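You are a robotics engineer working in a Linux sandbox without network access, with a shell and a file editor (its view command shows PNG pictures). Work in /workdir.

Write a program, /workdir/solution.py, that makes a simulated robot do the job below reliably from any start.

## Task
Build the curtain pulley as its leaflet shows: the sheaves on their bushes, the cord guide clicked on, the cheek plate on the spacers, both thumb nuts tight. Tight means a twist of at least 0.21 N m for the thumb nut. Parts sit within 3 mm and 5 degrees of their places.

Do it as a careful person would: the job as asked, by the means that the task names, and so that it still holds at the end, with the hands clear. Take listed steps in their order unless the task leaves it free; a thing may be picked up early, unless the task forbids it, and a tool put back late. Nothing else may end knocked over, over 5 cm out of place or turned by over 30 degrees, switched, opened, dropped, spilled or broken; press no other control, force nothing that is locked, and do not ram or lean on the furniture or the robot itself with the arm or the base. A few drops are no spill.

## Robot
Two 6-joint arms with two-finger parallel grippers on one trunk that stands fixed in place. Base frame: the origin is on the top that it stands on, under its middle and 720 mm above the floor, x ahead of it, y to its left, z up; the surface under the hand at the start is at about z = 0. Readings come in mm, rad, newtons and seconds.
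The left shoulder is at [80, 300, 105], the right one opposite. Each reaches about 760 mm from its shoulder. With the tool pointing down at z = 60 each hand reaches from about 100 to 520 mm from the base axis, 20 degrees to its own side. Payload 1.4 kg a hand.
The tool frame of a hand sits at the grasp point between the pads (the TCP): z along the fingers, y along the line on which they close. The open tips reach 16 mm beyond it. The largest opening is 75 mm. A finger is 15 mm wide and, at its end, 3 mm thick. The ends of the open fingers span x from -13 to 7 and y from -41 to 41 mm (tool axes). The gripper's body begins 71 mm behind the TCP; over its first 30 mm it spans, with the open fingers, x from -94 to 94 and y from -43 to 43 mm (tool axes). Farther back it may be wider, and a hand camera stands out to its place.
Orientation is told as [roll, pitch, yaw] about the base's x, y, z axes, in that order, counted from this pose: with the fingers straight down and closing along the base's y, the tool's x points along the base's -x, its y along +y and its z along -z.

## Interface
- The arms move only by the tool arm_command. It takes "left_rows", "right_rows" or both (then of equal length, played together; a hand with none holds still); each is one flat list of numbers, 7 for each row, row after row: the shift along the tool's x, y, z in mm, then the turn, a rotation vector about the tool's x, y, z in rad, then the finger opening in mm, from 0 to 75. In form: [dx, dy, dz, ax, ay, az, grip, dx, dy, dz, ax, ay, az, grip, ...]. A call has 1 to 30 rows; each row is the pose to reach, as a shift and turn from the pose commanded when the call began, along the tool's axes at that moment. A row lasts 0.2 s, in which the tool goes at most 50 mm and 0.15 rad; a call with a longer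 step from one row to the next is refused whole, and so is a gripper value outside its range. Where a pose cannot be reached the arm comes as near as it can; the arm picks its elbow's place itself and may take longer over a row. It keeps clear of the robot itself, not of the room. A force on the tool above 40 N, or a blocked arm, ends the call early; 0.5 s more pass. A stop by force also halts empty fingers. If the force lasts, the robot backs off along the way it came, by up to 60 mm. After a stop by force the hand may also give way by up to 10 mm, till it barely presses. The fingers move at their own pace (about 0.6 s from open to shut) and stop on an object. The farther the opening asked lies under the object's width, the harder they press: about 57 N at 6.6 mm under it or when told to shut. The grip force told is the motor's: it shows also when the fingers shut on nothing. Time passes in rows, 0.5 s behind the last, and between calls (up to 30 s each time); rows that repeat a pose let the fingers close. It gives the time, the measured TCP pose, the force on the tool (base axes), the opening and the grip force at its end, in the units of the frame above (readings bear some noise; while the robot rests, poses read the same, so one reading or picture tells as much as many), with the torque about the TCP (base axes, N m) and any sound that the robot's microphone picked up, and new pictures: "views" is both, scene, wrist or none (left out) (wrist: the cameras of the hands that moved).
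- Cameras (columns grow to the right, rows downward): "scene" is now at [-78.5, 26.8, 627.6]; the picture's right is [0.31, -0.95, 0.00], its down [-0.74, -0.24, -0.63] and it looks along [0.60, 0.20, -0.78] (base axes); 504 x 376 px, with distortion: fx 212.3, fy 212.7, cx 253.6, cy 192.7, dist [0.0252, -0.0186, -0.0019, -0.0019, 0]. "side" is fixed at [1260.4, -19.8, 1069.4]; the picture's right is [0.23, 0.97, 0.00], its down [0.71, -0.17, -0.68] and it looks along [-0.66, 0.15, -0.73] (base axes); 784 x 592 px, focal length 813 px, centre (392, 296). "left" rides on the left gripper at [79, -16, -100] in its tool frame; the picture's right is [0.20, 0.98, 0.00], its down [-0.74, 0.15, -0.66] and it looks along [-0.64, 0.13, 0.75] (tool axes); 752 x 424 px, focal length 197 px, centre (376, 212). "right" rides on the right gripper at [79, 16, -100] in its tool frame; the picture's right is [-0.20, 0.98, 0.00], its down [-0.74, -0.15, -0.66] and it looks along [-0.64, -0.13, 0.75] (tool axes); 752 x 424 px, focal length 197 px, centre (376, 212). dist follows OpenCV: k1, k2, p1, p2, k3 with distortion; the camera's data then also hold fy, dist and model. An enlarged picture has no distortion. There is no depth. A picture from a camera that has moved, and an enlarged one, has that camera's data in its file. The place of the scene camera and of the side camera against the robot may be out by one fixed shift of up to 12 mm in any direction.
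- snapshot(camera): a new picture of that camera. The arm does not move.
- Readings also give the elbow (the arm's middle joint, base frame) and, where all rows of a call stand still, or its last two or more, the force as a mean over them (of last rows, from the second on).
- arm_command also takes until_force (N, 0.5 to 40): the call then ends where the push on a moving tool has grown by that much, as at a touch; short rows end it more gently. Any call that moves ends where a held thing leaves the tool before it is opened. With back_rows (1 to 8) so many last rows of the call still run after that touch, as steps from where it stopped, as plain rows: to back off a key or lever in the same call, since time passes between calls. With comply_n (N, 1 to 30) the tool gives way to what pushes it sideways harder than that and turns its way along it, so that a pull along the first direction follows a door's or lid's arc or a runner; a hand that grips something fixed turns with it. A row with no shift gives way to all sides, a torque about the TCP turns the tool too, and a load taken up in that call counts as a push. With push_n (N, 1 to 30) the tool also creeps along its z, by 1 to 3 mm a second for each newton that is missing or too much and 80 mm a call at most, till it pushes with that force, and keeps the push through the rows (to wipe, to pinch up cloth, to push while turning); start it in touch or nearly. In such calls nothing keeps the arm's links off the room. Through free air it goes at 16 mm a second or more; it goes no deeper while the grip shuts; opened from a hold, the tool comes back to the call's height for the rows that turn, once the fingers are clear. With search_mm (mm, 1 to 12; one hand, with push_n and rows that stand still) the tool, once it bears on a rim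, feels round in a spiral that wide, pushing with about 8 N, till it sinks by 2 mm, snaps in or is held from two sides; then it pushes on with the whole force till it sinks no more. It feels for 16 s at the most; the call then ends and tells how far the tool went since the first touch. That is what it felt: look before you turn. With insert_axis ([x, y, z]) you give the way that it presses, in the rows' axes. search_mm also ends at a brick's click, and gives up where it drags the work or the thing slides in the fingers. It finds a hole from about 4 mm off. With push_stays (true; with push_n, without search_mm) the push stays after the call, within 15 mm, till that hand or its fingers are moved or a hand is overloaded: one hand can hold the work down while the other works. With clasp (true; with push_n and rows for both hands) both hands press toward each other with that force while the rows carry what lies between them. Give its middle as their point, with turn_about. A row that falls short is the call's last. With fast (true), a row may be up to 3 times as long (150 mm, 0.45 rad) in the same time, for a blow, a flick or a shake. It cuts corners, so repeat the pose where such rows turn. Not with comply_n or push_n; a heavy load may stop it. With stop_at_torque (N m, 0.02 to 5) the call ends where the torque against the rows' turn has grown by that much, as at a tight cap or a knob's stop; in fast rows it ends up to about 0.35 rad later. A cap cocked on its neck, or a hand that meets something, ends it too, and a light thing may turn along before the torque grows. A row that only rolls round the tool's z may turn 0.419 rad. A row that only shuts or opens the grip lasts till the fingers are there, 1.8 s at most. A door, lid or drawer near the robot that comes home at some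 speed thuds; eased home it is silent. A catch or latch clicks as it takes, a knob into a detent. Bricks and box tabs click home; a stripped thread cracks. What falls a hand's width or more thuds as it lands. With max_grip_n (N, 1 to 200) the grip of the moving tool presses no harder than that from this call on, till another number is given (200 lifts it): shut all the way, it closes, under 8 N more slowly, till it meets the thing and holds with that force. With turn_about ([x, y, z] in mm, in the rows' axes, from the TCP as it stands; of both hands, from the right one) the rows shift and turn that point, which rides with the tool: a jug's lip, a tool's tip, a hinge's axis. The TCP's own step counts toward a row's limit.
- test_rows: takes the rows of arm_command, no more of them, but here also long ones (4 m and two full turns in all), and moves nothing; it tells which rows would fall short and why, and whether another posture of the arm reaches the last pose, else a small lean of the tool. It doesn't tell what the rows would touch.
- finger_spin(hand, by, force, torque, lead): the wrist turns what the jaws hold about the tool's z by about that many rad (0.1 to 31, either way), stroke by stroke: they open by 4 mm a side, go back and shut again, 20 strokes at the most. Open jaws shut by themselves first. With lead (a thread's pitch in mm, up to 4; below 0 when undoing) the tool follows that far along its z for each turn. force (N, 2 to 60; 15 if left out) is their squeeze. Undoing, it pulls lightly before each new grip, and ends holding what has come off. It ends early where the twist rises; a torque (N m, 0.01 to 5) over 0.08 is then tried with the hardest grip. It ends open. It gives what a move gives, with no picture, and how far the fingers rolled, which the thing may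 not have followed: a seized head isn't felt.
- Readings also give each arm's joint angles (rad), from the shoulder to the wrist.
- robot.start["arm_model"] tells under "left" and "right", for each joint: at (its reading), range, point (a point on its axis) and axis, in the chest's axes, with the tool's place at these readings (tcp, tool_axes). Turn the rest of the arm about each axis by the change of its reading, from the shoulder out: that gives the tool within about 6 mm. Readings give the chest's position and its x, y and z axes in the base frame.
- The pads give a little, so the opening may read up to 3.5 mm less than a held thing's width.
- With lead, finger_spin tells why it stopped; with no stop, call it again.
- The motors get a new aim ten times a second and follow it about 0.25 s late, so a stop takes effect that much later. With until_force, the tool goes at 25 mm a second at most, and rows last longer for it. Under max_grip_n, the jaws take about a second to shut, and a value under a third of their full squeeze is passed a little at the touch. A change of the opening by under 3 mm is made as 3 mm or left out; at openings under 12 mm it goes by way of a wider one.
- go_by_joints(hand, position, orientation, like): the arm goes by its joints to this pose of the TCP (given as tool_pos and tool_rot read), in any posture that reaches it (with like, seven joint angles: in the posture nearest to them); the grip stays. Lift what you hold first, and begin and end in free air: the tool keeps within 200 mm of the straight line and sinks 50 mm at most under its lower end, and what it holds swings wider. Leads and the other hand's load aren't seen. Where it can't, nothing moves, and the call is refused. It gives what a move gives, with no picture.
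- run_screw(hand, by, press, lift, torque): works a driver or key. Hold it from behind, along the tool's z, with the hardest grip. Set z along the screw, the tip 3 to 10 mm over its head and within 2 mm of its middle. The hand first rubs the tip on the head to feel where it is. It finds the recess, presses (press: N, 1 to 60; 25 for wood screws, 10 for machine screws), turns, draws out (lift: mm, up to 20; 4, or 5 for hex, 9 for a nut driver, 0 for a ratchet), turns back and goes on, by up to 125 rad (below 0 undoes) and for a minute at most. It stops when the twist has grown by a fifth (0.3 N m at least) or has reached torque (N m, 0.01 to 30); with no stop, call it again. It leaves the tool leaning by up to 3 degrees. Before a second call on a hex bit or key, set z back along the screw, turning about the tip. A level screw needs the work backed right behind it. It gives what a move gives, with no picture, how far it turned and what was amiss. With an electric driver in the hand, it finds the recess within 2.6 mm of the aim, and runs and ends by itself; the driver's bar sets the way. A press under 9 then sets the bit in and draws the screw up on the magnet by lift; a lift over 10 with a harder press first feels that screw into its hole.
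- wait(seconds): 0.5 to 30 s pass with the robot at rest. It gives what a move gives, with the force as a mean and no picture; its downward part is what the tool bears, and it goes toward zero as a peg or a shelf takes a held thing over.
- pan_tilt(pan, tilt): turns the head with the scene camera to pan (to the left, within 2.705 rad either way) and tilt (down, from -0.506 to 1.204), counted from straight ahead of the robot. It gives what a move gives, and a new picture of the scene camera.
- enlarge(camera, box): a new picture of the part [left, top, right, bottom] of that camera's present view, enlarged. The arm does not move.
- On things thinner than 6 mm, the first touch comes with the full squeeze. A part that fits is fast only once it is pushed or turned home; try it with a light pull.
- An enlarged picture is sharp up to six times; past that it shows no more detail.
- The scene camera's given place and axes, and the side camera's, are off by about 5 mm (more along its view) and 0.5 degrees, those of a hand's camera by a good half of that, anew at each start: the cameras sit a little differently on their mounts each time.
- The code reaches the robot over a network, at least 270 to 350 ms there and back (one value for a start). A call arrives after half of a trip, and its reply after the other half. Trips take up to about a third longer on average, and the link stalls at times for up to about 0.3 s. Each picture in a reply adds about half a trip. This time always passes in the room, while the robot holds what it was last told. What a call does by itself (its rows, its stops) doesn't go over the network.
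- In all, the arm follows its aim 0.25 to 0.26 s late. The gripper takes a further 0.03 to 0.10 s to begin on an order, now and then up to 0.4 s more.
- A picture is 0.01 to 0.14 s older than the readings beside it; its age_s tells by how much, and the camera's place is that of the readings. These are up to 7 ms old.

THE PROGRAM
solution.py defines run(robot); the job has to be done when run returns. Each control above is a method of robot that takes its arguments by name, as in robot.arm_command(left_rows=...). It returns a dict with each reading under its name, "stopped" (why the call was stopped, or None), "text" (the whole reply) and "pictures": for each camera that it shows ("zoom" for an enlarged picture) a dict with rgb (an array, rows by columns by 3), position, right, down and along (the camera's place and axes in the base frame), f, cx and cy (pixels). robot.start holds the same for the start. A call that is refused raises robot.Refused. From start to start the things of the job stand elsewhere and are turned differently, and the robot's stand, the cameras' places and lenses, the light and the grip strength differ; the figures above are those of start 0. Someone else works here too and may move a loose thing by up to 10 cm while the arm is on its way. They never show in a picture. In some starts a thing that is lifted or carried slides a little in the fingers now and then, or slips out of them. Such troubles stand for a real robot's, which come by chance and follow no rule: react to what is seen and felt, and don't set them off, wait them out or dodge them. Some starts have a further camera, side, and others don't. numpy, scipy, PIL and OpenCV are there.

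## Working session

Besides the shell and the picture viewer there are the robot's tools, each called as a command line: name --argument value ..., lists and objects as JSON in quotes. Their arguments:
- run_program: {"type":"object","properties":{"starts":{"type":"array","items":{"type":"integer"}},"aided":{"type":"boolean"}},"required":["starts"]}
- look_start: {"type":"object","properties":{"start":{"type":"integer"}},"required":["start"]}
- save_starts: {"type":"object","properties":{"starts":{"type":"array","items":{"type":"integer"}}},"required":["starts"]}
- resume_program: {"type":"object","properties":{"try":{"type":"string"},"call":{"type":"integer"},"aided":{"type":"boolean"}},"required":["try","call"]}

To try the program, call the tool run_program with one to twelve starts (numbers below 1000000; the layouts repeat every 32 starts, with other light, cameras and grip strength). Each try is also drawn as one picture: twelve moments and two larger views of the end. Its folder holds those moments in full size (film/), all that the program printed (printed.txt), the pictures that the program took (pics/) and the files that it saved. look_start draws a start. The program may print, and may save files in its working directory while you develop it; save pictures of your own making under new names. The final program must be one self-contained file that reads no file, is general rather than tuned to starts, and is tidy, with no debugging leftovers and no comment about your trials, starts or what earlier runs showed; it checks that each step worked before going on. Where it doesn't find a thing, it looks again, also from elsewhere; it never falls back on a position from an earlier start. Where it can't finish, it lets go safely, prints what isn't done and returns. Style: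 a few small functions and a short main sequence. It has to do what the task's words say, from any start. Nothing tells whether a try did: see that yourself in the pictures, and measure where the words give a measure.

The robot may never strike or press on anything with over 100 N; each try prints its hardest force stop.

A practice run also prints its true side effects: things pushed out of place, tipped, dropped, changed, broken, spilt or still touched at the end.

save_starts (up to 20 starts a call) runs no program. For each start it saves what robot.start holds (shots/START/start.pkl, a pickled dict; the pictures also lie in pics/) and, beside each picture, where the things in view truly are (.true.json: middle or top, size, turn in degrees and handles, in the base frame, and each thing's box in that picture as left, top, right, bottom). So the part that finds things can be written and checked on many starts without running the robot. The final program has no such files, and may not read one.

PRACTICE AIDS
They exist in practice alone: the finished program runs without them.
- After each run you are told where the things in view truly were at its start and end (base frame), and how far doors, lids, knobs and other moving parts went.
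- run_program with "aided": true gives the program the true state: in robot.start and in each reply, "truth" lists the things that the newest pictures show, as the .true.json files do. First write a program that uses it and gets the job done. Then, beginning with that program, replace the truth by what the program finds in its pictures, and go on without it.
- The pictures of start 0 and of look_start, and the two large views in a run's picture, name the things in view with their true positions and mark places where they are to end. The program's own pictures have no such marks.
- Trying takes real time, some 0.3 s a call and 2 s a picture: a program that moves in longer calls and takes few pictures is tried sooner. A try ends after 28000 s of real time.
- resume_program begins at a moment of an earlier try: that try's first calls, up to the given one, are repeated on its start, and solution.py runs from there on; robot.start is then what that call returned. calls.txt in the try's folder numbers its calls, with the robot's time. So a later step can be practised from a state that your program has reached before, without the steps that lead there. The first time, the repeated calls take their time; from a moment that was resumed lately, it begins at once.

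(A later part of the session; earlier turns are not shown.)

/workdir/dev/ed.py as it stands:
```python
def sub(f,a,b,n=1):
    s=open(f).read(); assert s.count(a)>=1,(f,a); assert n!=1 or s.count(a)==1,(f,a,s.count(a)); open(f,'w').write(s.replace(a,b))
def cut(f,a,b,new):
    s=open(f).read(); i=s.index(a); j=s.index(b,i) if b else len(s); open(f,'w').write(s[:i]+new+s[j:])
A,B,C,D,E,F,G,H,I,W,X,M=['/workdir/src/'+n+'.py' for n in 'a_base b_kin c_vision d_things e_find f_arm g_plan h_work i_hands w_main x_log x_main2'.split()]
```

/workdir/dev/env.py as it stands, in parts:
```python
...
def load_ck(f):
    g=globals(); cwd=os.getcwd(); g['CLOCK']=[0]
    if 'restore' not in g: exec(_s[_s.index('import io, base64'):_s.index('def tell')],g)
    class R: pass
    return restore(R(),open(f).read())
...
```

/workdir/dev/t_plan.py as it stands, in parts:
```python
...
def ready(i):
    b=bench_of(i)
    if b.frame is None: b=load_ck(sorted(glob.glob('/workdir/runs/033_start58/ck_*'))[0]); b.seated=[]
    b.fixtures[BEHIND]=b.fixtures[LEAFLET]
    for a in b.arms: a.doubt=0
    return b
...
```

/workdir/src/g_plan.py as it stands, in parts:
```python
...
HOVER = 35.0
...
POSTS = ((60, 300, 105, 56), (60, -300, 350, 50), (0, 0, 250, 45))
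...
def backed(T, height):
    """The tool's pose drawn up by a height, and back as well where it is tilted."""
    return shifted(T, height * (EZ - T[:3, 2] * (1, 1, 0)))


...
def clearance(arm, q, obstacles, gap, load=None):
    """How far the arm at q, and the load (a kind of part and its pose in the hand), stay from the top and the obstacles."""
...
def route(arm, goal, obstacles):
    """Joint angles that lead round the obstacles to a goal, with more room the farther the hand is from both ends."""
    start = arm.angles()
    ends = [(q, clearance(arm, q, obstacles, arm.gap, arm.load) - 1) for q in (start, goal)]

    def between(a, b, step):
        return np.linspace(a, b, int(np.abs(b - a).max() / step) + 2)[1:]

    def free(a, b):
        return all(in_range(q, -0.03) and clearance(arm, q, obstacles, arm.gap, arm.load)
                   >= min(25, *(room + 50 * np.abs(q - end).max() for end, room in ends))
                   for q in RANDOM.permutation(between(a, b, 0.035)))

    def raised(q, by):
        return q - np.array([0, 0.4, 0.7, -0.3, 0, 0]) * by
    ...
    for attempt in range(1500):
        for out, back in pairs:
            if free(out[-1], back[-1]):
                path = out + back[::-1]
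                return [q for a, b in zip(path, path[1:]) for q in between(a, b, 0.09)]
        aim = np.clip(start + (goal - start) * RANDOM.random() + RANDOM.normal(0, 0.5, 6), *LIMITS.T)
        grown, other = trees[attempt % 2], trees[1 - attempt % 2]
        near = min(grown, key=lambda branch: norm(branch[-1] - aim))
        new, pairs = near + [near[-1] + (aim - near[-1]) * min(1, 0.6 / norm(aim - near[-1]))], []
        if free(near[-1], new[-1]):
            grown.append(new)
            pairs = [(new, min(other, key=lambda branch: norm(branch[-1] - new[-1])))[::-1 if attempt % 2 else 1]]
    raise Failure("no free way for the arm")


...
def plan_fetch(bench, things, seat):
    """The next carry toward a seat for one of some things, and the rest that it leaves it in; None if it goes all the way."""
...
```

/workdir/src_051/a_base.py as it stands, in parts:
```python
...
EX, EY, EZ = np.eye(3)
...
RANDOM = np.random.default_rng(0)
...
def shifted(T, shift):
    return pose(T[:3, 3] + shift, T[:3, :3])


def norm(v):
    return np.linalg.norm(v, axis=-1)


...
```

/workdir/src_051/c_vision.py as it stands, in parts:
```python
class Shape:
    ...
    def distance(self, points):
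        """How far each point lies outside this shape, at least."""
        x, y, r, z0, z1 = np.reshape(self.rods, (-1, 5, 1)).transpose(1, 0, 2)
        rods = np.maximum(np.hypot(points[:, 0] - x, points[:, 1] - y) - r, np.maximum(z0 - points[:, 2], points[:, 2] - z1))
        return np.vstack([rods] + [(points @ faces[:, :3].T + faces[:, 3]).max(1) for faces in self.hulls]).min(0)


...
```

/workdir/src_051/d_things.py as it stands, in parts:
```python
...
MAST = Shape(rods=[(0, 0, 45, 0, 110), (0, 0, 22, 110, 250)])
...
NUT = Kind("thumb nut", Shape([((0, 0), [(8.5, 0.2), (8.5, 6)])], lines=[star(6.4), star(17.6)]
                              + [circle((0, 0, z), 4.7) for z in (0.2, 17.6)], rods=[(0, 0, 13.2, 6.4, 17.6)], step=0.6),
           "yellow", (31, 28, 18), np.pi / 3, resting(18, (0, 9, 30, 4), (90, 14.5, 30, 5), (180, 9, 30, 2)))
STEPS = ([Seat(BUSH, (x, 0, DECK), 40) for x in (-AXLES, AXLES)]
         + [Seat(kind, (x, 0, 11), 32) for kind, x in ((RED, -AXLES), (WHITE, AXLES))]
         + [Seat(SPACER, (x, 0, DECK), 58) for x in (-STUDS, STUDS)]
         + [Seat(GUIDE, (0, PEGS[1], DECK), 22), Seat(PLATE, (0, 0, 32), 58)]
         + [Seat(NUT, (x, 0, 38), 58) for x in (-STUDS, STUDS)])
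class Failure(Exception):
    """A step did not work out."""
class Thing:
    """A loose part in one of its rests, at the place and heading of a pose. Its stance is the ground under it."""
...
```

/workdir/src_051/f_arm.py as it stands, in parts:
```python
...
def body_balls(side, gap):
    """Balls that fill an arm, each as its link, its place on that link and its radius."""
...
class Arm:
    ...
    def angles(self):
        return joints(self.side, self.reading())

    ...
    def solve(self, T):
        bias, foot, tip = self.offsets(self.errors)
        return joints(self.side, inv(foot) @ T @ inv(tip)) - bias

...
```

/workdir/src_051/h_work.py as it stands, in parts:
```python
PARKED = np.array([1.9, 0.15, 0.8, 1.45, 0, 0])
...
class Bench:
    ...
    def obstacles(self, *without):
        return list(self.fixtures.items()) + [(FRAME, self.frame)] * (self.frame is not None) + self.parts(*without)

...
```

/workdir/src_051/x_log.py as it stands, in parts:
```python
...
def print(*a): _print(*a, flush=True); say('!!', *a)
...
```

```bash
cd /workdir && cat src/c_vision.py src/d_things.py
```

```text
class Shape:
    """A rigid thing: turned bodies along its z, boxes, drawn lines such as rims, and rods and hulls without edges."""

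    def __init__(self, turned=(), boxes=(), lines=(), rods=(), hulls=(), step=1.5):
        self.rods, self.sides, lines = list(rods), [], list(lines)
        hulls = list(hulls) + [corners(*box) for box in boxes]
        self.hulls = [np.unique(ConvexHull(hull).equations.round(6), axis=0) for hull in hulls]
        for (x, y), profile in turned:
            lines += [circle((x, y, z), r) for r, z in profile]
            for (r0, z0), (r1, z1) in zip(profile, profile[1:]):
                if z1 > z0:
                    self.rods.append((x, y, min(r0, r1), z0, z1))
                if z1 > z0 and r0 == r1:
                    self.sides += [(x, y, z, r0) for z in np.arange(z0 + step / 2, z1, step)]
        for (x0, y0, z0), (x1, y1, z1) in boxes:
            ring = [(x0, y0), (x1, y0), (x1, y1), (x0, y1), (x0, y0)]
            lines += [[(x, y, z) for x, y in ring] for z in (z0, z1)]
            lines += [[(x, y, z0), (x, y, z1)] for x, y in ring[:4]]
        points, ways = [], []
        for line in lines:
            for a, b in zip(np.array(line, float), np.array(line, float)[1:]):
                n = int(norm(b - a) / (2 * step)) + 1
                points += [a + (b - a) * (k + 0.5) / n for k in range(n)]
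                ways += [unit(b - a)] * n
        self.points, self.ways, self.sides = np.reshape(points, (-1, 3)), np.reshape(ways, (-1, 3)), np.reshape(self.sides, (-1, 4))
        self.radius = max(norm(p) for p in itertools.chain(points, *hulls, [(x, y, z) for x, y, _, _, z in self.rods]))

    def joined(self, other, place):
        """This shape with another one that is set at a place on it."""
        both, (x, y, z) = copy.copy(self), place
        both.points, both.ways = np.vstack([self.points, other.points + place]), np.vstack([self.ways, other.ways])
        both.sides = np.vstack([self.sides, other.sides + (x, y, z, 0)])
        both.rods = self.rods + [np.add(rod, (x, y, 0, z, z)) for rod in other.rods]
        both.hulls = self.hulls + [faces @ inv(pose(place)) for faces in other.hulls]
        return both

    def edges(self, eye):
        """Points and directions of all edges, with the limbs of the round bodies as seen from eye."""
        toward = eye[:2] - self.sides[:, :2]
        angle, spread = np.arctan2(toward[:, 1], toward[:, 0]), np.arccos(np.minimum(self.sides[:, 3] / norm(toward), 1))
        limbs = [self.sides[:, :3] + self.sides[:, 3:] * np.c_[np.cos(a), np.sin(a), 0 * a]
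                 for a in (angle + spread, angle - spread)]
        return np.vstack([self.points] + limbs), np.vstack([self.ways, np.tile(EZ, (2 * len(angle), 1))])

    def hides(self, points, eye, grow=-0.12):
        """Which points lie behind or within this shape, seen from eye."""
        ray = eye - points
        ray[np.abs(ray) < 1e-6] = 1e-6
        hidden = np.zeros(len(points), bool)
        for faces in self.hulls:
            rate = ray @ faces[:, :3].T + 1e-9
            cut = (grow - points @ faces[:, :3].T - faces[:, 3]) / rate
            hidden |= np.where(rate < 0, cut, 0).max(1, initial=0) < np.where(rate > 0, cut, 1).min(1, initial=1)
        flat = (ray[:, :2] ** 2).sum(1)
        for x, y, r, z0, z1 in self.rods:
            a, b = (z0 - grow - points[:, 2]) / ray[:, 2], (z1 + grow - points[:, 2]) / ray[:, 2]
            first, last = np.maximum(np.minimum(a, b), 0), np.minimum(np.maximum(a, b), 1)
            off = points[:, :2] - (x, y)
            nearest = np.clip(-(off * ray[:, :2]).sum(1) / flat, first, last)
            hidden |= (first < last) & (norm(off + nearest[:, None] * ray[:, :2]) < r + grow)
        return hidden

    def distance(self, points):
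        """How far each point lies outside this shape, at least."""
        x, y, r, z0, z1 = np.reshape(self.rods, (-1, 5, 1)).transpose(1, 0, 2)
        rods = np.maximum(np.hypot(points[:, 0] - x, points[:, 1] - y) - r, np.maximum(z0 - points[:, 2], points[:, 2] - z1))
        return np.vstack([rods] + [(points @ faces[:, :3].T + faces[:, 3]).max(1) for faces in self.hulls]).min(0)


def corners(low, high):
    return list(itertools.product(*zip(low, high)))


def circle(centre, radius, u=EX, v=EY):
    n = int(np.clip(radius * 4, 24, 80))
    angle = np.linspace(0, 2 * np.pi, n + 1)[:, None]
    return np.array(centre) + (u * np.cos(angle) + v * np.sin(angle)) * radius / np.cos(np.pi / n)


class View:
    """A picture without distortion and the pose of its camera."""

    def __init__(self, picture, camera=None):
        self.rgb, self.f, self.centre = picture["rgb"], picture["f"], np.array([picture["cx"], picture["cy"]]) - 0.5
        self.told = pose(picture["position"], np.c_[picture["right"], picture["down"], picture["along"]])
        self.camera = self.told if camera is None else camera
        self.image = cv2.GaussianBlur(np.sqrt(self.rgb.astype(np.float32) + 8) * 22, (0, 0), 0.7)
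        self.size = np.array(self.rgb.shape[1::-1])

    def around(self, place, radius):
        """The part of the picture that shows a ball around a place."""
        middle, half = self.project(place), radius * self.f / max(apply(inv(self.camera), place)[2], 20) * 1.3 + 12
        low = np.clip(middle - half, 0, self.size - 24).astype(int)
        high = np.clip(middle + half, low + 24, self.size).astype(int)
        part = copy.copy(self)
        part.rgb, part.image = self.rgb[low[1]:high[1], low[0]:high[0]], self.image[low[1]:high[1], low[0]:high[0]]
        part.centre, part.size = self.centre - low, high - low
        return part

    def project(self, points):
        p = apply(inv(self.camera), points)
        return p[..., :2] / np.maximum(p[..., 2:], 1e-3) * self.f + self.centre

    def ray(self, pixels):
        p = (np.asarray(pixels, float) - self.centre) / self.f
        return np.concatenate([p, np.ones_like(p[..., :1])], -1) @ self.camera[:3, :3].T

    def on_level(self, pixels, z):
        ray = self.ray(pixels)
        return self.camera[:3, 3] + ray * (z - self.camera[2, 3]) / ray[..., 2:]

    def within(self, pixels, border=2):
        return np.all((pixels > border) & (pixels < self.size - 1 - border), -1)

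    def sample(self, pixels, image=None):
        p = np.asarray(pixels, np.float32).reshape(len(pixels), -1, 2)
        values = cv2.remap(self.image if image is None else image, p, None, cv2.INTER_LINEAR, None, cv2.BORDER_REPLICATE)
        return values.reshape(np.shape(pixels)[:-1] + (-1,))

    def outline(self, shape, T, others=()):
        """The edge points of a shape at T that this view shows: their places, pixels and normals in the picture."""
        eye = self.camera[:3, 3]
        points, ways = shape.edges(apply(inv(T), eye))
        seen = ~shape.hides(points, apply(inv(T), eye))
        points, ways = apply(T, points[seen]), ways[seen] @ T[:3, :3].T
        seen = self.within(self.project(points))
        for other, U in others:
            seen &= ~other.hides(apply(inv(U), points), apply(inv(U), eye), 0.3)
        pixels = self.project(points[seen])
        way = unit(self.project(points[seen] + 0.1 * ways[seen]) - pixels)
        return points[seen], pixels, np.c_[-way[:, 1], way[:, 0]]

    def edge_offsets(self, pixels, normals, reach):
        """How far along each normal the likeliest edge lies, and how clear it is from 0 to 1."""
        step = max(0.5, reach / 16)
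        offsets = np.arange(-reach - 2 * step, reach + 2.1 * step, step)
        line = pixels[:, None] + offsets[:, None] * normals[:, None]
        way = np.c_[normals[:, 1], -normals[:, 0]][:, None]
        profile = sum(self.sample(line + s * way) for s in (-1.5, 0, 1.5)) / 3
        slope = norm(profile[:, 2:] - profile[:, :-2]) / (2 * step) / np.sqrt(3)
        before, here, after = slope[:, :-2], slope[:, 1:-1], slope[:, 2:]
        clear = here / (here + 6) * (here >= before) * (here > after)
        k = np.argmax(clear * np.exp(-0.7 * (offsets[2:-2] / reach) ** 2), 1)
        before, here, after, clear = (a[np.arange(len(k)), k] for a in (before, here, after, clear))
        between = 0.5 * (before - after) / np.minimum(before - 2 * here + after, -1e-6)
        return offsets[2:-2][k] + np.clip(between, -1, 1) * step, clear


def refine(views, shape, T, spread, others=(), reach=4.0, axes=np.eye(3)):
    """Fit a shape to the edges in the views. Returns its pose and the share of its outline that lies on edges.

    spread: how far the pose may lie from T, as three shifts and three turns in the given axes.
    """
    prior, scaled = T, np.kron(np.eye(2), T[:3, :3].T @ axes) / spread
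    stiff = scaled @ scaled.T
    for shrink in (1, 1, 0.6, 0.35, 0.2, 0.1, 0, 0):
        rows, gaps, weights, widths = [], [], [], []
        for view in views:
            points, pixels, normals = view.outline(shape, T, others)
            if len(points) < 8:
                continue
            scale = view.f / norm(points - view.camera[:3, 3]).mean()
            width = max(2.0, reach * shrink * scale)
            gap, clear = view.edge_offsets(pixels, normals, width)
            slope = np.stack([((view.project(points + 0.01 * axis) - pixels) * normals).sum(1) * 100
                              for axis in T[:3, :3].T], 1)
            rows.append(np.c_[slope, np.cross(apply(inv(T), points), slope)])
            gaps.append(gap)
            weights.append(clear)
            widths.append(np.full(len(gap), width))
        if not rows:
            return T, 0.0
        J, gap, clear, width = (np.concatenate(a) for a in (rows, gaps, weights, widths))
        back = inv(T) @ prior
        change = np.zeros(6)
        for narrow in (0.6, 0.4, 0.3, 0.3):
            weight = clear ** 2 / (1 + ((gap - J @ change) / (narrow * width)) ** 2) ** 2 / (0.5 * width) ** 2
            pull = J.T @ (gap * weight) + stiff @ np.r_[back[:3, 3], turn_of(back)]
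            change = np.linalg.solve(J.T @ (J * weight[:, None]) + stiff, pull)
        T = T @ pose(change[:3], turn(change[3:]))
    return T, float(np.mean((np.abs(gap - J @ change) < 1.2) * np.minimum(clear * 2, 1)))


def edge_maps(view, shrink):
    """How clear an edge is at each place of the shrunken picture, for each of twelve directions of its normal."""
    small = cv2.GaussianBlur(cv2.resize(view.image, None, fx=1 / shrink, fy=1 / shrink, interpolation=cv2.INTER_AREA), (0, 0), 0.6)
    gx, gy = cv2.Sobel(small, -1, 1, 0) / 8, cv2.Sobel(small, -1, 0, 1) / 8
    xx, yy, xy = (gx * gx).mean(2), (gy * gy).mean(2), (gx * gy).mean(2)
    strength, angle = np.sqrt(xx + yy), 0.5 * np.arctan2(2 * xy, xx - yy)
    maps = []
    for k in range(12):
        clear = strength / (strength + 8) * np.cos(angle - k * np.pi / 12) ** 8
        maps.append(cv2.GaussianBlur(clear - cv2.blur(clear, (7, 7)) * 0.7, (0, 0), 0.7).astype(np.float32))
    return maps


def seek(view, shape, guesses, radius, others=(), level=False, keep=3):
    """The poses, best first, at which a shape's outline matches the picture within radius of the guesses.

    The shape is shifted across the line of sight, or with level, at its height.
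    """
    eye, start = view.camera[:3, 3], guesses[0][:3, 3]
    scale = view.f / max(apply(inv(view.camera), start)[2], 20)
    extent = np.ptp(shape.points, axis=0).max()
    shrink = max(1.0, scale * max(0.6, extent / 150))
    maps, reach = edge_maps(view, shrink), int(radius * scale / shrink) + 1
    maps = [np.pad(m, reach + 1) for m in maps]
    falloff = 1 - 0.25 * (np.mgrid[-reach:reach + 1, -reach:reach + 1] ** 2).sum(0) / reach ** 2
    found = []
    for T in guesses:
        _, pixels, normals = view.outline(shape, T, others)
        if len(pixels) < 12:
            continue
        every = len(pixels) // 250 + 1
        cells = np.rint((pixels[::every] + 0.5) / shrink - 0.5).astype(int) + 1
        kinds = np.rint(np.arctan2(normals[::every, 1], normals[::every, 0]) * 12 / np.pi).astype(int) % 12
        score = sum(maps[k][v:v + 2 * reach + 1, u:u + 2 * reach + 1] for k, (u, v) in zip(kinds, cells))
        score = score * falloff / len(cells)
        for _ in range(keep):
            v, u = np.unravel_index(np.argmax(score), score.shape)
            middle = apply(T, shape.points.mean(0))
            pixel = view.project(middle) + (np.array([u, v]) - reach) * shrink
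            place = view.on_level(pixel, middle[2]) if level else eye + unit(view.ray(pixel)) * norm(middle - eye)
            found.append((score[v, u], shifted(T, place - middle)))
            score[max(v - 3, 0):v + 4, max(u - 3, 0):u + 4] = -1
    return [T for _, T in sorted(found, key=lambda f: -f[0])[:keep]]


def star(z):
    angle = np.linspace(0, 2 * np.pi, 73)
    radius = 13.87 + 1.71 * np.cos(6 * angle)
    return np.c_[radius * np.cos(angle), radius * np.sin(angle), np.full(73, z)]


def resting(height, *ways, about=EY):
    """The ways in which a part may rest, each given by its tilt in degrees, its middle's height, its width and tips."""
    return [Rest(pose((0, 0, z), turn(about * np.radians(tilt))) @ pose((0, 0, -height / 2)), width, tips)
            for tilt, z, width, tips in ways]


# width: what the fingers meet; tips: how far over the ground the fingertips hold it.
Rest = collections.namedtuple("Rest", "T width tips")
# period: the turn about its z after which a part looks the same, 0 if round; rests: the upright one first.
Kind = collections.namedtuple("Kind", "name shape colour size period rests")
# place: where the part's underside ends up on the frame; entry: the height at which it meets its pins.
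Seat = collections.namedtuple("Seat", "kind place entry")

STUDS, AXLES, PEGS, DECK, BATTENS = 92.0, 41.0, (42.0, -53.0), 8.0, 16.0
THREAD, PITCH, TIGHT = 8.5, 1.25, 0.4  # mm of thread under a nut that is dropped on, mm a turn, and N m to turn it to
FRAME = Shape(
    [((s * x, y), [(r, DECK), (r, top - bevel), (r - 1, top)]) for s in (-1, 1)
     for x, y, r, top, bevel in ((STUDS, 0, 4, 58, 2), (AXLES, 0, 5, 40, 1), (*PEGS, 3, 22, 1))],
    [((-109.7, -67.8, 2), (109.7, 66, 7.8)), ((-109.7, 60.1, 7.8), (109.7, 66, 41.6))])
LEAN = pose(axes=turn(EX * np.radians(62)))
LEAFLET = Shape(
    lines=[apply(LEAN, [(u, v, 0) for u, v in outline + outline[:1]]) for outline in (
        [(-210, 3), (210, 3), (210, 300), (-210, 300)], [(45, 13), (157, 13), (157, 83), (45, 83)],
        [(-124, 91), (-44, 66), (-44, 50), (-68, 14), (-159, 43), (-130, 70)])],
    hulls=[[(x, y, z) for x in (-210, 210) for y, z in ((0, 0), (141, 265), (146, 265), (5, 0))],
           [(x, y, z) for x in (-140, 140) for y, z in ((5, 0), (112, 200), (193, 0))],
           corners((-210, 5, 0), (210, 193, 3))], step=3)
BEHIND = Shape(hulls=[corners((-600, 280, 0), (600, 900, 270))])  # out of sight behind the leaflet: to be kept out of
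REST = Shape(boxes=[((x, -27.5, 0), (x + 17.5, 27.5, BATTENS)) for x in (-77.5, 60)])
MAST = Shape(rods=[(0, 0, 45, 0, 110), (0, 0, 22, 110, 250)])
SHEAVE = Shape([((0, 0), [(28.5, 0.55), (28.5, 3.45)]), ((0, 0), [(28.5, 14.5), (28.5, 17.4), (27.9, 18)])],
               lines=[circle((0, 0, 18), 10.35)], rods=[(0, 0, 22, 1, 17)], step=0.8)
BUSH = Kind("bush", Shape([((0, 0), [(13, 0.5), (13, 2.5), (12.5, 3)]), ((0, 0), [(9, 3), (9, 23.4), (8.4, 24)])],
                          lines=[circle((0, 0, z), r) for r, z in ((5.5, 0.5), (5.5, 23.4), (6.1, 24))], step=0.6),
            "bronze", (26, 18, 24), 0, resting(24, (0, 12, 18, 8), (101, 11, 18, 3), (180, 12, 26, 12)))
RED = Kind("red sheave", SHEAVE, "red", (57, 57, 18), 0, resting(18, (0, 9, 57, 0.5)))
WHITE = RED._replace(name="white sheave", colour="pale")
SPACER = Kind("spacer", Shape([((0, 0), [(8.45, 0), (9, 0.6), (9, 23.4), (8.45, 24)])],
                              lines=[circle((0, 0, z), 5.05) for z in (0, 24)], step=0.6),
              "grey", (18, 18, 24), 0, resting(24, (0, 12, 18, 7), (90, 9, 18, 3)))
GUIDE = Kind("cord guide", Shape(
    boxes=[((-52, -8.9, 0.1), (52, 8.9, 21.9))],
    lines=[circle((x, y, 11), 4.1, EX, EZ) for x in (-13, 13) for y in (-8.9, 8.9)]
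    + [circle((x, 0, z), 3.6) for x in (-PEGS[0], PEGS[0]) for z in (0.1, 21.9)], step=0.8),
    "blue", (104, 18, 22), np.pi, resting(22, (0, 11, 18, 10), (90, 9, 22, 9), about=EX))
PLATE = Kind("cheek plate", Shape(
    boxes=[((-110, -18.9, 0), (110, 18.9, 6))],
    lines=[circle((s * x, 0, z), r) for s in (-1, 1) for x, r in ((AXLES, 6), (STUDS, 4.95)) for z in (0, 6)]),
    "pale", (220, 38, 6), np.pi, resting(6, (0, 3, 38, -4)))
NUT = Kind("thumb nut", Shape([((0, 0), [(8.5, 0.2), (8.5, 6)])], lines=[star(6.4), star(17.6)]
                              + [circle((0, 0, z), 4.7) for z in (0.2, 17.6)], rods=[(0, 0, 13.2, 6.4, 17.6)], step=0.6),
           "yellow", (31, 28, 18), np.pi / 3, resting(18, (0, 9, 30, 4), (90, 14.5, 30, 5), (180, 9, 30, 2)))
STEPS = ([Seat(BUSH, (x, 0, DECK), 40) for x in (-AXLES, AXLES)]
         + [Seat(kind, (x, 0, 11), 32) for kind, x in ((RED, -AXLES), (WHITE, AXLES))]
         + [Seat(SPACER, (x, 0, DECK), 58) for x in (-STUDS, STUDS)]
         + [Seat(GUIDE, (0, PEGS[1], DECK), 22), Seat(PLATE, (0, 0, 32), 58)]
         + [Seat(NUT, (x, 0, 38), 58) for x in (-STUDS, STUDS)])


class Failure(Exception):
    """A step did not work out."""


class Thing:
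    """A loose part in one of its rests, at the place and heading of a pose. Its stance is the ground under it."""

    def __init__(self, kind, rest, T, ground=0):
        self.kind, self.rest, self.upright = kind, rest, abs(rest.T[2, 2]) > 0.99
        angle = np.subtract(*(np.arctan2(U[1, 0 if self.upright else 2], U[0, 0 if self.upright else 2]) for U in (T, rest.T)))
        self.stance = yawed(angle, (*middle_of(kind, T)[:2], ground))
        self.T = self.stance @ rest.T
        self.middle = middle_of(kind, self.T)


def middle_of(kind, T):
    return apply(T, EZ * kind.size[2] / 2)


def is_bar(kind):
    return kind.period == np.pi


def spun(kind, T):
    """The looks that a round part with lobes may have at a pose."""
    return [T @ yawed(a) for a in np.linspace(0, kind.period, 8, endpoint=False)] if kind is NUT else [T]
```

```bash
cd /workdir && cat src/e_find.py; ls runs | tail -15; ls runs/051_start53 | tail -30
```

```text
FLAT, LOOSE, UPRIGHT = [15, 15, 15, 0.01, 0.01, 0.1], [30, 30, 30, 0.1, 0.1, 0.1], [30, 30, 3, 0.005, 0.005, 0.1]


def stitch(tiles):
    """One picture from enlarged parts of the same view."""
    f = np.mean([t["f"] for t in tiles])
    corners = np.array([(np.array([(0, 0), t["rgb"].shape[1::-1]]) - (t["cx"], t["cy"])) * f / t["f"] for t in tiles])
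    low = corners[:, 0].min(0)
    size = tuple((corners[:, 1].max(0) - low).astype(int))
    total, weights = np.zeros(size[::-1] + (3,), np.float32), np.full(size[::-1], 1e-3, np.float32)
    for tile, (corner, _) in zip(tiles, corners):
        k = f / tile["f"]
        move = np.c_[np.eye(2) * k, corner - low + (k - 1) / 2]
        ramps = [np.minimum(np.arange(n), np.arange(n)[::-1]) for n in tile["rgb"].shape[:2]]
        weight = cv2.warpAffine(np.minimum.outer(*ramps).astype(np.float32), move, size)
        total += cv2.warpAffine(tile["rgb"], move, size, flags=cv2.INTER_CUBIC) * weight[..., None]
        weights += weight
    return dict(tiles[0], rgb=(total / weights[..., None] + 0.5).astype(np.uint8), f=f, cx=-low[0], cy=-low[1])


def colour_masks(view):
    """Where the picture has each of the parts' colours, judged against the wood of the top."""
    logs = np.log(cv2.GaussianBlur(view.rgb, (0, 0), 0.8).astype(np.float32) + 10)
    tones = np.dstack([logs[..., 0] - logs[..., 1], logs[..., 2] - logs[..., 1], logs.mean(2)])
    some = tones[::5, ::5].reshape(-1, 3)
    warmth = some[:, 0] - some[:, 1]
    wood = np.median(some[warmth > 0.6 * np.percentile(warmth, 90)], 0)
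    red, blue, light = np.moveaxis(tones - wood, 2, 0)
    plain = (blue > 0.14) & (blue < 0.45) & (red < -0.06)
    return {"red": (red > 0.35) & (blue > -0.05), "blue": (blue > 0.5) & (red < -0.25),
            "yellow": (blue < -0.2) & (red < 0.15), "bronze": (blue < -0.22) & (red > 0.02),
            "grey": plain, "pale": plain & (light > -0.05), "dark": plain & (light < -0.05)}


def blobs(view, mask, height, width, count, others=()):
    """The places at a height where a patch of that width stands out from its surroundings in a mask."""
    step = max(1.5, width / 10)
    grid = np.stack(np.meshgrid(np.arange(-120, 880, step), np.arange(-720, 720, step), [height]), -1)[:, :, 0]
    pixels = view.project(grid)
    plan = view.sample(pixels, mask.astype(np.float32))[..., 0] * view.within(pixels)
    score = cv2.GaussianBlur(plan, (0, 0), 0.35 * width / step) - cv2.GaussianBlur(plan, (0, 0), 0.9 * width / step)
    span = int(width / step) | 1
    peaks = (score == cv2.dilate(score, np.ones((span, span)))) & (score > 0.03)
    places = grid[peaks][np.argsort(-score[peaks])]
    for other, U in others:
        places = places[~other.hides(apply(inv(U), places), apply(inv(U), view.camera[:3, 3]), 2)]
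    return places[:count]


def best_fit(view, shape, guesses, radius, spread=FLAT, others=(), level=True, reach=2.5, keep=3, axes=np.eye(3)):
    """The pose near the guesses at which a shape fits best, and its score."""
    middle = apply(guesses[0], shape.points.mean(0))
    part = view.around(middle, radius + norm(shape.points - shape.points.mean(0)).max())
    fits = [refine([part], shape, T, spread, others, reach, axes) for T in seek(part, shape, guesses, radius, others, level, keep)]
    return max(fits, key=lambda fit: fit[1], default=(guesses[0], 0.0))


def polish(view, shape, poses, spread, others, axes=np.eye(3)):
    """The best of close fits from nearer and farther than some poses, as edges side by side may pass for one another."""
    rays = [(T, unit(apply(T, shape.points.mean(0)) - view.camera[:3, 3])) for T in poses]
    fits = [refine([view], shape, shifted(T, ray * s), spread, others, 1, axes) for T, ray in rays for s in (0, -2, 2, -4, 4)]
    return max(fits, key=lambda fit: fit[1])


def find_frame(view, shape, last):
    """The pose of the frame, whose shape includes what is on it: near where it last was, or else at a dark patch."""
    for place in [last[:3, 3] for _ in range(last is not None)] + list(blobs(view, colour_masks(view)["dark"], DECK, 130, 4)):
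        guesses = [yawed(a, place * (1, 1, 0)) for a in np.radians(np.arange(0, 360, 4))]
        T, score = best_fit(view, shape, guesses, 50 if last is None else 110, reach=4)
        if score > 0.55:
            return T
    return None


def find_leaflet(view, others):
    """The leaflet's pose, or None: where its face best covers what is pale and the most of its edges fit."""
    eye, pale = view.camera[:3, 3], colour_masks(view)["pale"].astype(np.float32) - 0.4
    grid = np.mgrid[0:view.size[1]:4, 0:view.size[0]:4][::-1].transpose(1, 2, 0)
    shown = shows(view, eye + 1500 * unit(view.ray(grid.reshape(-1, 2))), others).reshape(grid.shape[:2])
    pale *= cv2.resize(shown.astype(np.float32), tuple(view.size))
    sheet = np.array([(u, v, 0) for u in np.linspace(-231, 231, 12) for v in np.linspace(-15, 315, 12)])
    inside = (np.abs(sheet[:, 0]) < 210) & (np.abs(sheet[:, 1] - 150) < 150)
    weights = np.where(inside, 1 / inside.sum(), -0.7 / (~inside).sum())
    places, covers = np.array([(x, y, 0) for x in range(250, 800, 15) for y in range(-400, 400, 15)]), []
    for face in (yawed(a) @ LEAN for a in np.radians(np.arange(-200, 21, 5))):
        facing = places[(eye - places) @ face[:3, 2] > 100]
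        scores = view.sample(view.project(apply(face, sheet) + facing[:, None]), pale)[..., 0] @ weights if len(facing) else []
        covers += [(scores[k], yawed(heading(face), facing[k])) for k in np.argsort(scores)[-12:]]
    fits = []
    for _, T in sorted(covers, key=lambda option: -option[0])[:120:3]:
        T, score = refine([view], LEAFLET, T, UPRIGHT, others, 25)
        fits.append((len(view.outline(LEAFLET, T, others)[0]) * (score - 0.72), T))
    evidence, T = max(fits, key=lambda fit: fit[0])
    return levelled(T) if evidence > 15 else None


def coloured(view, mask, shape, T):
    """The share of a shape's picture that a mask covers."""
    area = np.zeros(view.size[::-1], np.uint8)
    cv2.fillConvexPoly(area, cv2.convexHull(view.project(apply(T, shape.points)).astype(np.int32)), 1)
    return mask[area > 0].sum() / max(area.sum(), 1)


def has_bore(view, thing):
    """Whether the end of a spacer that faces the camera is a bright ring round a dark hole."""
    z = 24.0 * (apply(inv(thing.T), view.camera[:3, 3])[2] > 12)
    hole, ring = (view.sample(view.project(apply(thing.T, circle((0, 0, z), r)))).mean(1) for r in (2, 7))
    return np.percentile(ring, 15) > 1.2 * np.median(hole)


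def fit_thing(view, kind, rest, place, others):
    """The part in one rest that best fits near a place on the ground, and its score."""
    period = kind.period if abs(rest.T[2, 2]) > 0.99 or is_bar(kind) else 2 * np.pi
    guesses = [yawed(a, place) @ rest.T for a in np.arange(0, period + 0.01, min(0.2, 10 / kind.size[0]))]
    spread, ground = [8, 8, 0.1, 0.003, 0.003, 0.2 if period else 0.001], place[2]
    T, score = best_fit(view, kind.shape, guesses, 0.5 * kind.size[0] + 10, spread, others)
    if kind is PLATE:
        battens = refine([view], REST, levelled(T), [3, 2, 0.1, 0.003, 0.003, 0.01], others + [(kind.shape, T)], 2)[1]
        flat, other = refine([view], kind.shape, pose(view.on_level(view.project(T[:3, 3]), 0), T[:3, :3]), spread, others, 2)
        if other > score + battens - 0.5:
            T, score, ground = flat, other, 0
    shown = len(view.outline(kind.shape, T, others)[0]) / max(len(view.outline(kind.shape, T)[0]), 40)
    thing = Thing(kind, rest, T, ground)
    if kind is SPACER:
        score += 0.1 if has_bore(view, thing) else -0.1
    return thing, score * min(shown / 0.6, 1) + 0.12 * (kind.shape is SHEAVE)


def find_parts(view, masks, kind, frame, others):
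    """The parts of a kind that a view shows, each with a score."""
    found, mask = [], masks[kind.colour]
    for place in blobs(view, mask, min(kind.size[1:]), kind.size[1], 16 if kind.colour in ("grey", "pale") else 6, others):
        if any(norm(thing.middle[:2] - place[:2]) < kind.size[0] / 2 and score > 0.9 for thing, score in found):
            continue
        on_deck = FRAME.distance(apply(inv(frame), [(*place[:2], 5)]))[0] < 0
        best, place[2] = (None, 0.7), BATTENS if kind is PLATE else DECK * on_deck
        for rest in kind.rests:
            if best[1] < 0.9:
                thing, score = fit_thing(view, kind, rest, place, others)
                if score > best[1] + 0.03 and coloured(view, mask, kind.shape, thing.T) > 0.15:
                    best = (thing, score)
        found += [best] if best[0] else []
    return found


def panorama(robot, camera, lens, places, times):
    """An enlarged view, tile by tile, of the part of a camera's picture that shows some places."""
    pixels = np.clip(lens.project(places), 0, lens.size - 1)
    tile, low = (lens.size / times).astype(int), pixels.min(0).astype(int)
    cells = np.unique((pixels - low) // (tile - 3), axis=0)
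    boxes = [[int(a) for a in (*corner, *(corner + tile))] for corner in np.minimum(low + cells * (tile - 3), lens.size - tile)]
    return View(stitch([robot.enlarge(camera=camera, box=box)["pictures"]["zoom"] for box in boxes]), lens.camera)


def shows(view, places, others):
    """Which places a view shows."""
    shown = view.within(view.project(places), 12)
    for shape, T in others:
        shown &= ~shape.hides(apply(inv(T), places), apply(inv(T), view.camera[:3, 3]), 10)
    return shown
048_start41
049_start41
050_start41
051_start32
051_start42
051_start43
051_start44
051_start46
051_start49
051_start50
051_start51
051_start52
051_start53
051_start55
051_start56
f331_thumbnut_75.jpg
f332_frame_91.jpg
f333_thumbnut_78.jpg
f334_frame_89.jpg
f335_thumbnut_79.jpg
f336_frame_85.jpg
f337_thumbnut_82.jpg
f338_survey.jpg
f339_survey.jpg
f340_survey.jpg
f341_survey.jpg
f342_survey.jpg
f343_survey.jpg
film
film.png
pics
printed.txt
solution.py
trace.txt
view001.pkl
view057.pkl
view213.pkl
view217.pkl
view218.pkl
view338.pkl
view339.pkl
view340.pkl
view341.pkl
view342.pkl
view343.pkl
```

```bash
cd /workdir/dev && cat > t_r53.py <<'EOF'
from env import *
import time
b=load_ck('/workdir/runs/051_start53/ck_929_thumbnut.txt')
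print([(t.kind.name,t.middle) for t in b.loose], [a.angles() for a in b.arms])
seat=STEPS[-1]
c,rest=plan_fetch(b,[t for t in b.loose if t.kind is NUT],seat)
arm=c.arm; print(c.cost,arm.name,rest is None)
q=arm.solve(backed(c.start,HOVER)); print('goal',q,'low',arm.solve(c.start))
gap=48
print('room goal',clearance(arm,q,b.obstacles(),gap),'without',clearance(arm,q,b.obstacles(c.thing),gap), 'none',clearance(arm,q,[],gap))
def detail(q):
    balls, chain = body_balls(arm.side, round(gap)), arm.chain(q)
    frames = chain[balls[:, 0].astype(int)]
    points, radii = np.einsum("nij,nj->ni", frames[:, :3, :3], balls[:, 1:4]) + frames[:, :3, 3], balls[:, 4]
    apart = np.array([norm(points - np.clip(points, (x, y * arm.side, 0), (x, y * arm.side, top))) - radii - keep for x, y, top, keep in POSTS])
    return apart[0, balls[:, 0] > 2].min(), apart[1].min(), apart[2].min(), MAST.distance(points).min()
print(detail(q))
start=PARKED*(arm.side,1,1,1,1,1)
for s in np.linspace(0,1,21):
    p=start+(q-start)*s; print(p, '%.1f'%clearance(arm,p,b.obstacles(),gap), np.array(detail(p)))
EOF
python3 t_r53.py
```

```text
[('thumb nut', array([ 26.861, -83.812,   9.   ]))] [array([-1.907,  0.136,  0.826,  1.436, -0.007, -0.007]), array([-0.364,  0.425,  1.442,  1.298,  0.03 , -0.836])]
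5.543439345210611 right False
goal [ 2.149 -0.333  2.416  0.948  0.207 -1.862] low [ 2.116 -0.267  2.52   0.772  0.205 -1.896]
room goal 5.188530586896352 without 5.188530586896352 none 5.188530586896352
(np.float64(67.40470441162819), np.float64(286.1244539495988), np.float64(20.754122347585408), np.float64(22.429567187443055))
[-1.9   0.15  0.8   1.45  0.    0.  ] 40.0 [267.044 522.706 234.575 282.575]
[-1.698  0.126  0.881  1.425  0.01  -0.093] 40.0 [259.801 523.023 235.933 283.933]
[-1.495  0.102  0.962  1.4    0.021 -0.186] 40.0 [253.459 520.104 236.276 284.276]
[-1.293  0.077  1.042  1.375  0.031 -0.279] 40.0 [248.036 516.607 235.66  283.66 ]
[-1.09   0.053  1.123  1.35   0.041 -0.372] 40.0 [243.526 512.919 234.176 282.176]
[-0.888  0.029  1.204  1.325  0.052 -0.466] 33.5 [239.885 509.417 231.945 279.945]
[-0.685  0.005  1.285  1.299  0.062 -0.559] 27.2 [237.038 506.446 228.982 276.792]
[-0.483 -0.019  1.366  1.274  0.073 -0.652] 32.5 [234.869 504.295 224.16  269.642]
[-0.28  -0.043  1.446  1.249  0.083 -0.745] 40.0 [233.229 499.936 219.707 263.939]
[-0.078 -0.068  1.527  1.224  0.093 -0.838] 19.3 [231.94  497.604 216.026 260.302]
[ 0.125 -0.092  1.608  1.199  0.104 -0.931] -8.4 [230.798 497.108 213.432 259.167]
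[ 0.327 -0.116  1.689  1.174  0.114 -1.024] -3.7 [227.371 474.012 211.928 259.928]
[ 0.53  -0.14   1.769  1.149  0.124 -1.117] 37.6 [214.554 419.04  209.08  257.08 ]
[ 0.732 -0.164  1.85   1.124  0.135 -1.211] 40.0 [201.517 372.183 200.397 207.651]
[ 0.935 -0.188  1.931  1.099  0.145 -1.304] 40.0 [188.309 322.333 148.725 156.077]
[ 1.137 -0.213  2.012  1.074  0.156 -1.397] 40.0 [173.492 280.817 102.361 111.892]
[ 1.339 -0.237  2.093  1.048  0.166 -1.49 ] 26.6 [155.611 255.274  56.595  69.097]
[ 1.542 -0.261  2.173  1.023  0.176 -1.583] 2.2 [135.526 249.139   8.982  37.982]
[ 1.744 -0.285  2.254  0.998  0.187 -1.676] -5.7 [112.614 262.629 -22.793  23.347]
[ 1.947 -0.309  2.335  0.973  0.197 -1.769] -2.3 [ 89.728 290.244  -9.129  14.131]
[ 2.149 -0.333  2.416  0.948  0.207 -1.862] 5.2 [ 67.405 286.124  20.754  22.43 ]
```

```bash
cd /workdir/dev && cat >> t_r53.py <<'EOF'
print('raised')
for by in (0.05,0.15,0.3,0.6):
    p=q-np.array([0, 0.4, 0.7, -0.3, 0, 0])*by; print(by,p,arm.chain(p)[-1][:3,3],'%.1f'%clearance(arm,p,b.obstacles(),gap), np.array(detail(p)))
for k in range(6):
  for s in (-.1,.1):
    p=q.copy(); p[k]+=s; print(k,s,'%.1f'%clearance(arm,p,b.obstacles(),gap), np.array(detail(p)))
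print(arm.chain(q)[-1], arm.chain(q)[-2][:3,3])
EOF
python3 t_r53.py | tail -24
```

```text
[ 1.744 -0.285  2.254  0.998  0.187 -1.676] -5.7 [112.614 262.629 -22.793  23.347]
[ 1.947 -0.309  2.335  0.973  0.197 -1.769] -2.3 [ 89.728 290.244  -9.129  14.131]
[ 2.149 -0.333  2.416  0.948  0.207 -1.862] 5.2 [ 67.405 286.124  20.754  22.43 ]
raised
0.05 [ 2.149 -0.353  2.381  0.963  0.207 -1.862] [ 19.496 -81.526  67.248] 3.4 [ 73.599 283.419  13.572  15.247]
0.15 [ 2.149 -0.393  2.311  0.993  0.207 -1.862] [ 12.697 -70.594  94.359] 0.5 [ 86.212 279.996   2.006   3.682]
0.3 [ 2.149 -0.453  2.206  1.038  0.207 -1.862] [  5.805 -59.281 137.509] -2.1 [105.358 279.942  -8.517  16.158]
0.6 [ 2.149 -0.573  1.996  1.128  0.207 -1.862] [  4.489 -55.888 228.227] -2.9 [143.055 288.684 -11.707  12.969]
0 -0.1 3.3 [ 68.903 288.987  13.105  23.68 ]
0 0.1 3.0 [ 65.959 287.408  11.881  31.419]
1 -0.1 4.0 [ 67.159 292.371  16.152  17.827]
1 0.1 4.1 [ 67.348 281.522  22.507  29.001]
2 -0.1 -3.8 [ 92.816 271.359  -3.793  -2.117]
2 0.1 -4.0 [ 42.018 303.477  40.567  52.654]
3 -0.1 0.1 [ 83.675 276.276   0.561   2.237]
3 0.1 8.9 [ 50.534 296.333  35.438  44.965]
4 -0.1 6.8 [ 67.618 288.137  27.074  31.555]
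4 0.1 3.7 [ 67.922 284.855  14.828  17.224]
5 -0.1 4.4 [ 64.845 277.359  17.404  21.235]
5 0.1 5.2 [ 70.162 295.891  20.844  24.521]
[[  0.617   0.78    0.109  23.529]
 [  0.768  -0.626   0.135 -87.963]
 [  0.174  -0.     -0.985  54.321]
 [  0.      0.      0.      1.   ]] [ -21.981 -144.419  210.37 ]
```

View /workdir/runs/051_start53/film.png

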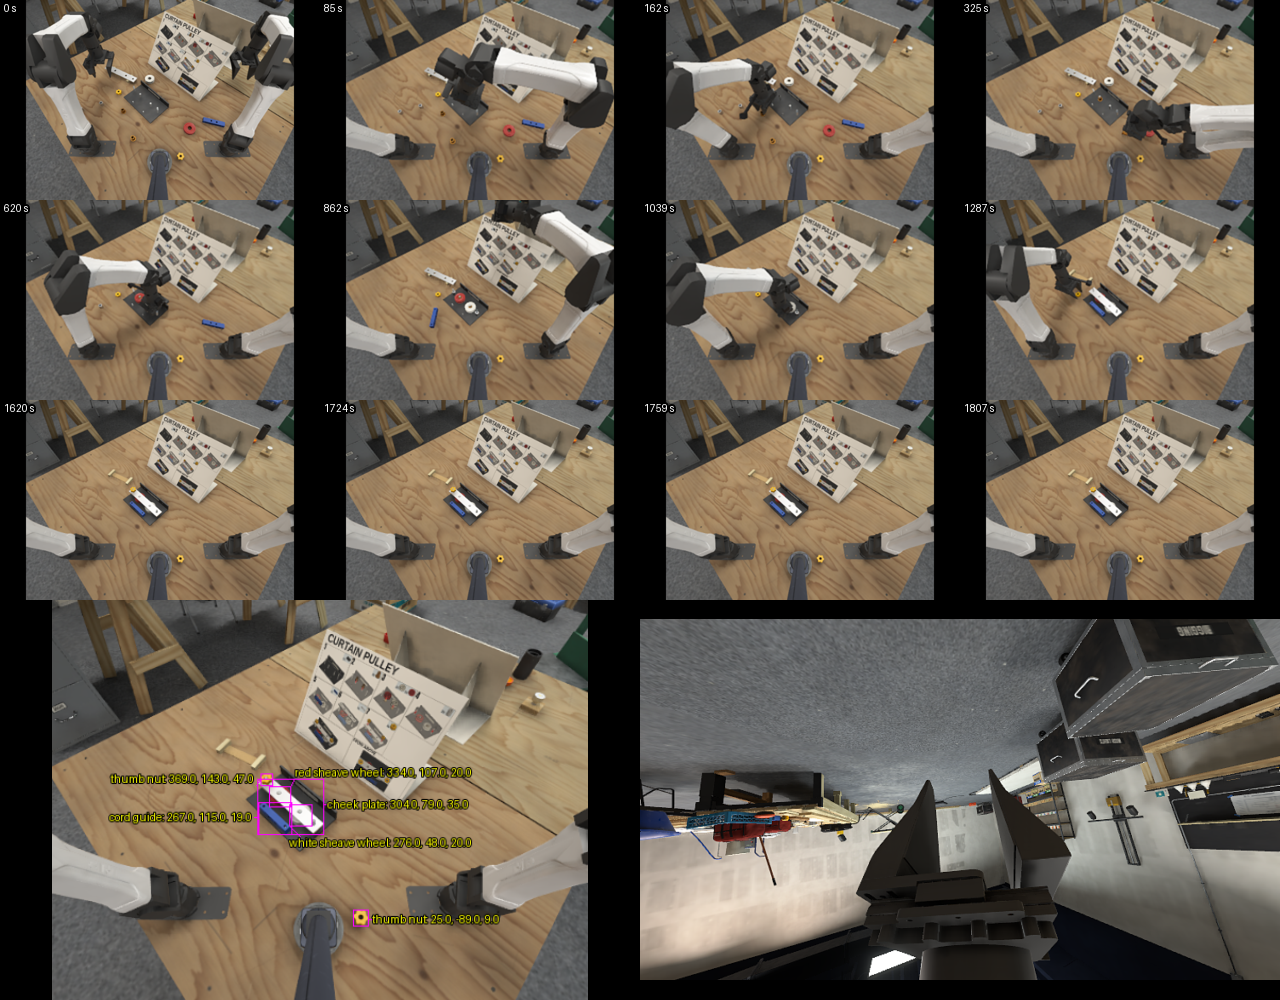

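```bash
cd /workdir/dev && python3 - <<'EOF'
from ed import *
sub(G,'''    """Joint angles that lead round the obstacles to a goal, with more room the farther the hand is from both ends."""
    start = arm.angles()
''','''    """Joint angles that lead round the obstacles to a goal, with more room the farther the hand is from both ends.

    The longer the search takes, the less room it asks for.
    """
    start, widening = arm.angles(), 50
''')
sub(G,"room + 50 * np.abs(q - end).max()","room + widening * np.abs(q - end).max()")
sub(G,'''        new, pairs = near + [near[-1] + (aim - near[-1]) * min(1, 0.6 / norm(aim - near[-1]))], []
''','''        new, pairs = near + [near[-1] + (aim - near[-1]) * min(1, RANDOM.uniform(0.2, 0.7) / norm(aim - near[-1]))], []
        widening *= 0.998
''')
sub(G,'''    raise Failure("no free way for the arm")''','''    arm.troubles.append(goal)
    raise Failure("no free way for the arm")''')
EOF
cat > t_r53b.py <<'EOF'
from env import *
import time
b=load_ck('/workdir/runs/051_start53/ck_929_thumbnut.txt')
seat=STEPS[-1]
c,rest=plan_fetch(b,[t for t in b.loose if t.kind is NUT],seat)
arm=c.arm; arm.gap=48
q=arm.solve(backed(c.start,HOVER))
for k in range(6):
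    t=time.time()
    try:
        p=route(arm,q,b.obstacles()); print(len(p),'%.0fs'%(time.time()-t),np.array([clearance(arm,x,b.obstacles(),48) for x in p[-24:]]).round(0))
    except Failure: print('fail %.0fs'%(time.time()-t))
EOF
python3 t_r53b.py
```

```text
81 1s [40. 40. 40. 40. 40. 40. 40. 40. 40. 40. 40. 40. 40. 22. 19. 17. 14. 12. 10. 13. 13.  8.  5.  5.]
75 2s [40. 40. 40. 40. 40. 33. 23. 26. 39. 40. 37. 34. 29. 25. 28. 27. 20. 19. 17. 17.  9.  6.  5.  5.]
66 1s [39. 40. 40. 40. 40. 40. 40. 40. 40. 40. 40. 33. 28. 24. 21. 18. 16. 14. 14.  9.  9. 10.  7.  5.]
82 1s [40. 40. 40. 40. 40. 40. 40. 40. 40. 40. 40. 40. 40. 40. 40. 40. 34. 23. 13.  9.  9.  8.  6.  5.]
103 2s [29. 37. 40. 40. 34. 28. 22. 19. 19. 20. 21. 21. 21. 21. 21. 20. 11.  9. 15. 10.  8. 13.  9.  5.]
70 1s [40. 40. 40. 40. 33. 22. 19. 25. 29. 39. 38. 38. 40. 40. 31. 19. 12. 10. 11.  9. 10.  8.  6.  5.]
```

```bash
cd /workdir/dev && cat > t_route.py <<'EOF'
from t_plan import *
def go(b,arm,q,gap,load=None):
    arm.gap,arm.load=gap,load; t=time.time()
    try: p=route(arm,q,b.obstacles()); r=''
    except Failure: r='ROUTEFAIL'; p=[]
    arm.q=q; dt=time.time()-t
    return r+('(%d,%.0fs)'%(len(p),dt) if dt>3 else '')
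def travel(b,arm,T,gap,load=None):
    r=''
    for o in b.arms:
        P=PARKED*(o.side,1,1,1,1,1)
        if o is not arm and np.abs(o.q-P).max()>.15: r+=go(b,o,P,o.gap)
    return r+go(b,arm,arm.solve(T),gap,load)
for i in map(int,sys.argv[1:]):
    b=ready(i); t0=time.time(); out=[]
    for a in b.arms: a.q=PARKED*(a.side,1,1,1,1,1); a.angles=(lambda a=a:a.q); a.troubles=[]
    for seat in STEPS:
        s=''
        for k in range(7):
            things=[t for t in b.loose if t.kind is seat.kind]
            if not things: s+='none'; break
            try: c,rest=plan_fetch(b,things,seat)
            except Failure: s+='XXX'; b.loose.remove(things[0]); break
            w=c.thing.rest.width; arm=c.arm
            s+=arm.name[0]+travel(b,arm,backed(c.start,HOVER),min(w+18,75)); b.loose.remove(c.thing)
            if rest is None:
                s+=travel(b,arm,shifted(c.end, EZ * (max(seat.entry + 14, 64) - seat.place[2])),0,(seat.kind,c.hold)); arm.load=None; arm.gap=min(w+10,75); arm.q=arm.solve(backed(c.end,HOVER)); break
            s+=travel(b,arm,backed(c.end,HOVER),0,(seat.kind,c.hold)); arm.load=None; b.loose.append(Thing(seat.kind,rest,c.end@c.hold))
        out.append(s); b.seated.append(seat)
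    print(i,' '.join(out),'t%.0f'%(time.time()-t0),flush=True)
EOF
(timeout 560 python3 t_route.py $(seq 0 15) > /tmp/r1.txt 2>&1 &) ; timeout 560 python3 t_route.py $(seq 16 31) > /tmp/r2.txt 2>&1; sleep 5; cat /tmp/r1.txt /tmp/r2.txt
```

```text
0 l l l l l l rl l l l t8
1 r r r l l l rr l l r t2
2 l l l l l l ll l l l t4
3 r l r l r rr rr rr r r t8
4 r r r r l l rr l l r t3
5 r r r r l l rr l l r t3
6 l l l l l l ll l l l t4
7 r r r l l l rr l l r t4
8 r l l l l r rr l l r t4
9 l l l l l ll ll ll l l t14
10 l r r r l l ll l l r t3
11 r r r r l l rr l l r t5
12 l l l l l l rl l l l t4
13 l l l l l l ll l l l t5
14 r r r l l r rr l l r t3
15 l l rl l l l ll l l l t5
16 l r l l l l ll l l r t6
17 l l l l l l ll l l l t4
18 r r r l l r rr l r r t3
19 r r r l l r rr l l r t3
20 l r r l l l rr l l r t3
21 l l l l l l rl l l rr t13
22 l l l l l l ll l l l t5
23 r r r r r r rr l l r t3
24 r r r r l l rr l l r t3
25 r r r r r r rr r l r t4
26 l none l l l l ll l l l t4
27 l r r l l r rr l l r t4
28 l l l l l l ll l l l t3
29 l r l l l l rl l l l t6
30 l r r l l l rr l l r t4
31 l r rl l l l rl l l l t15
```

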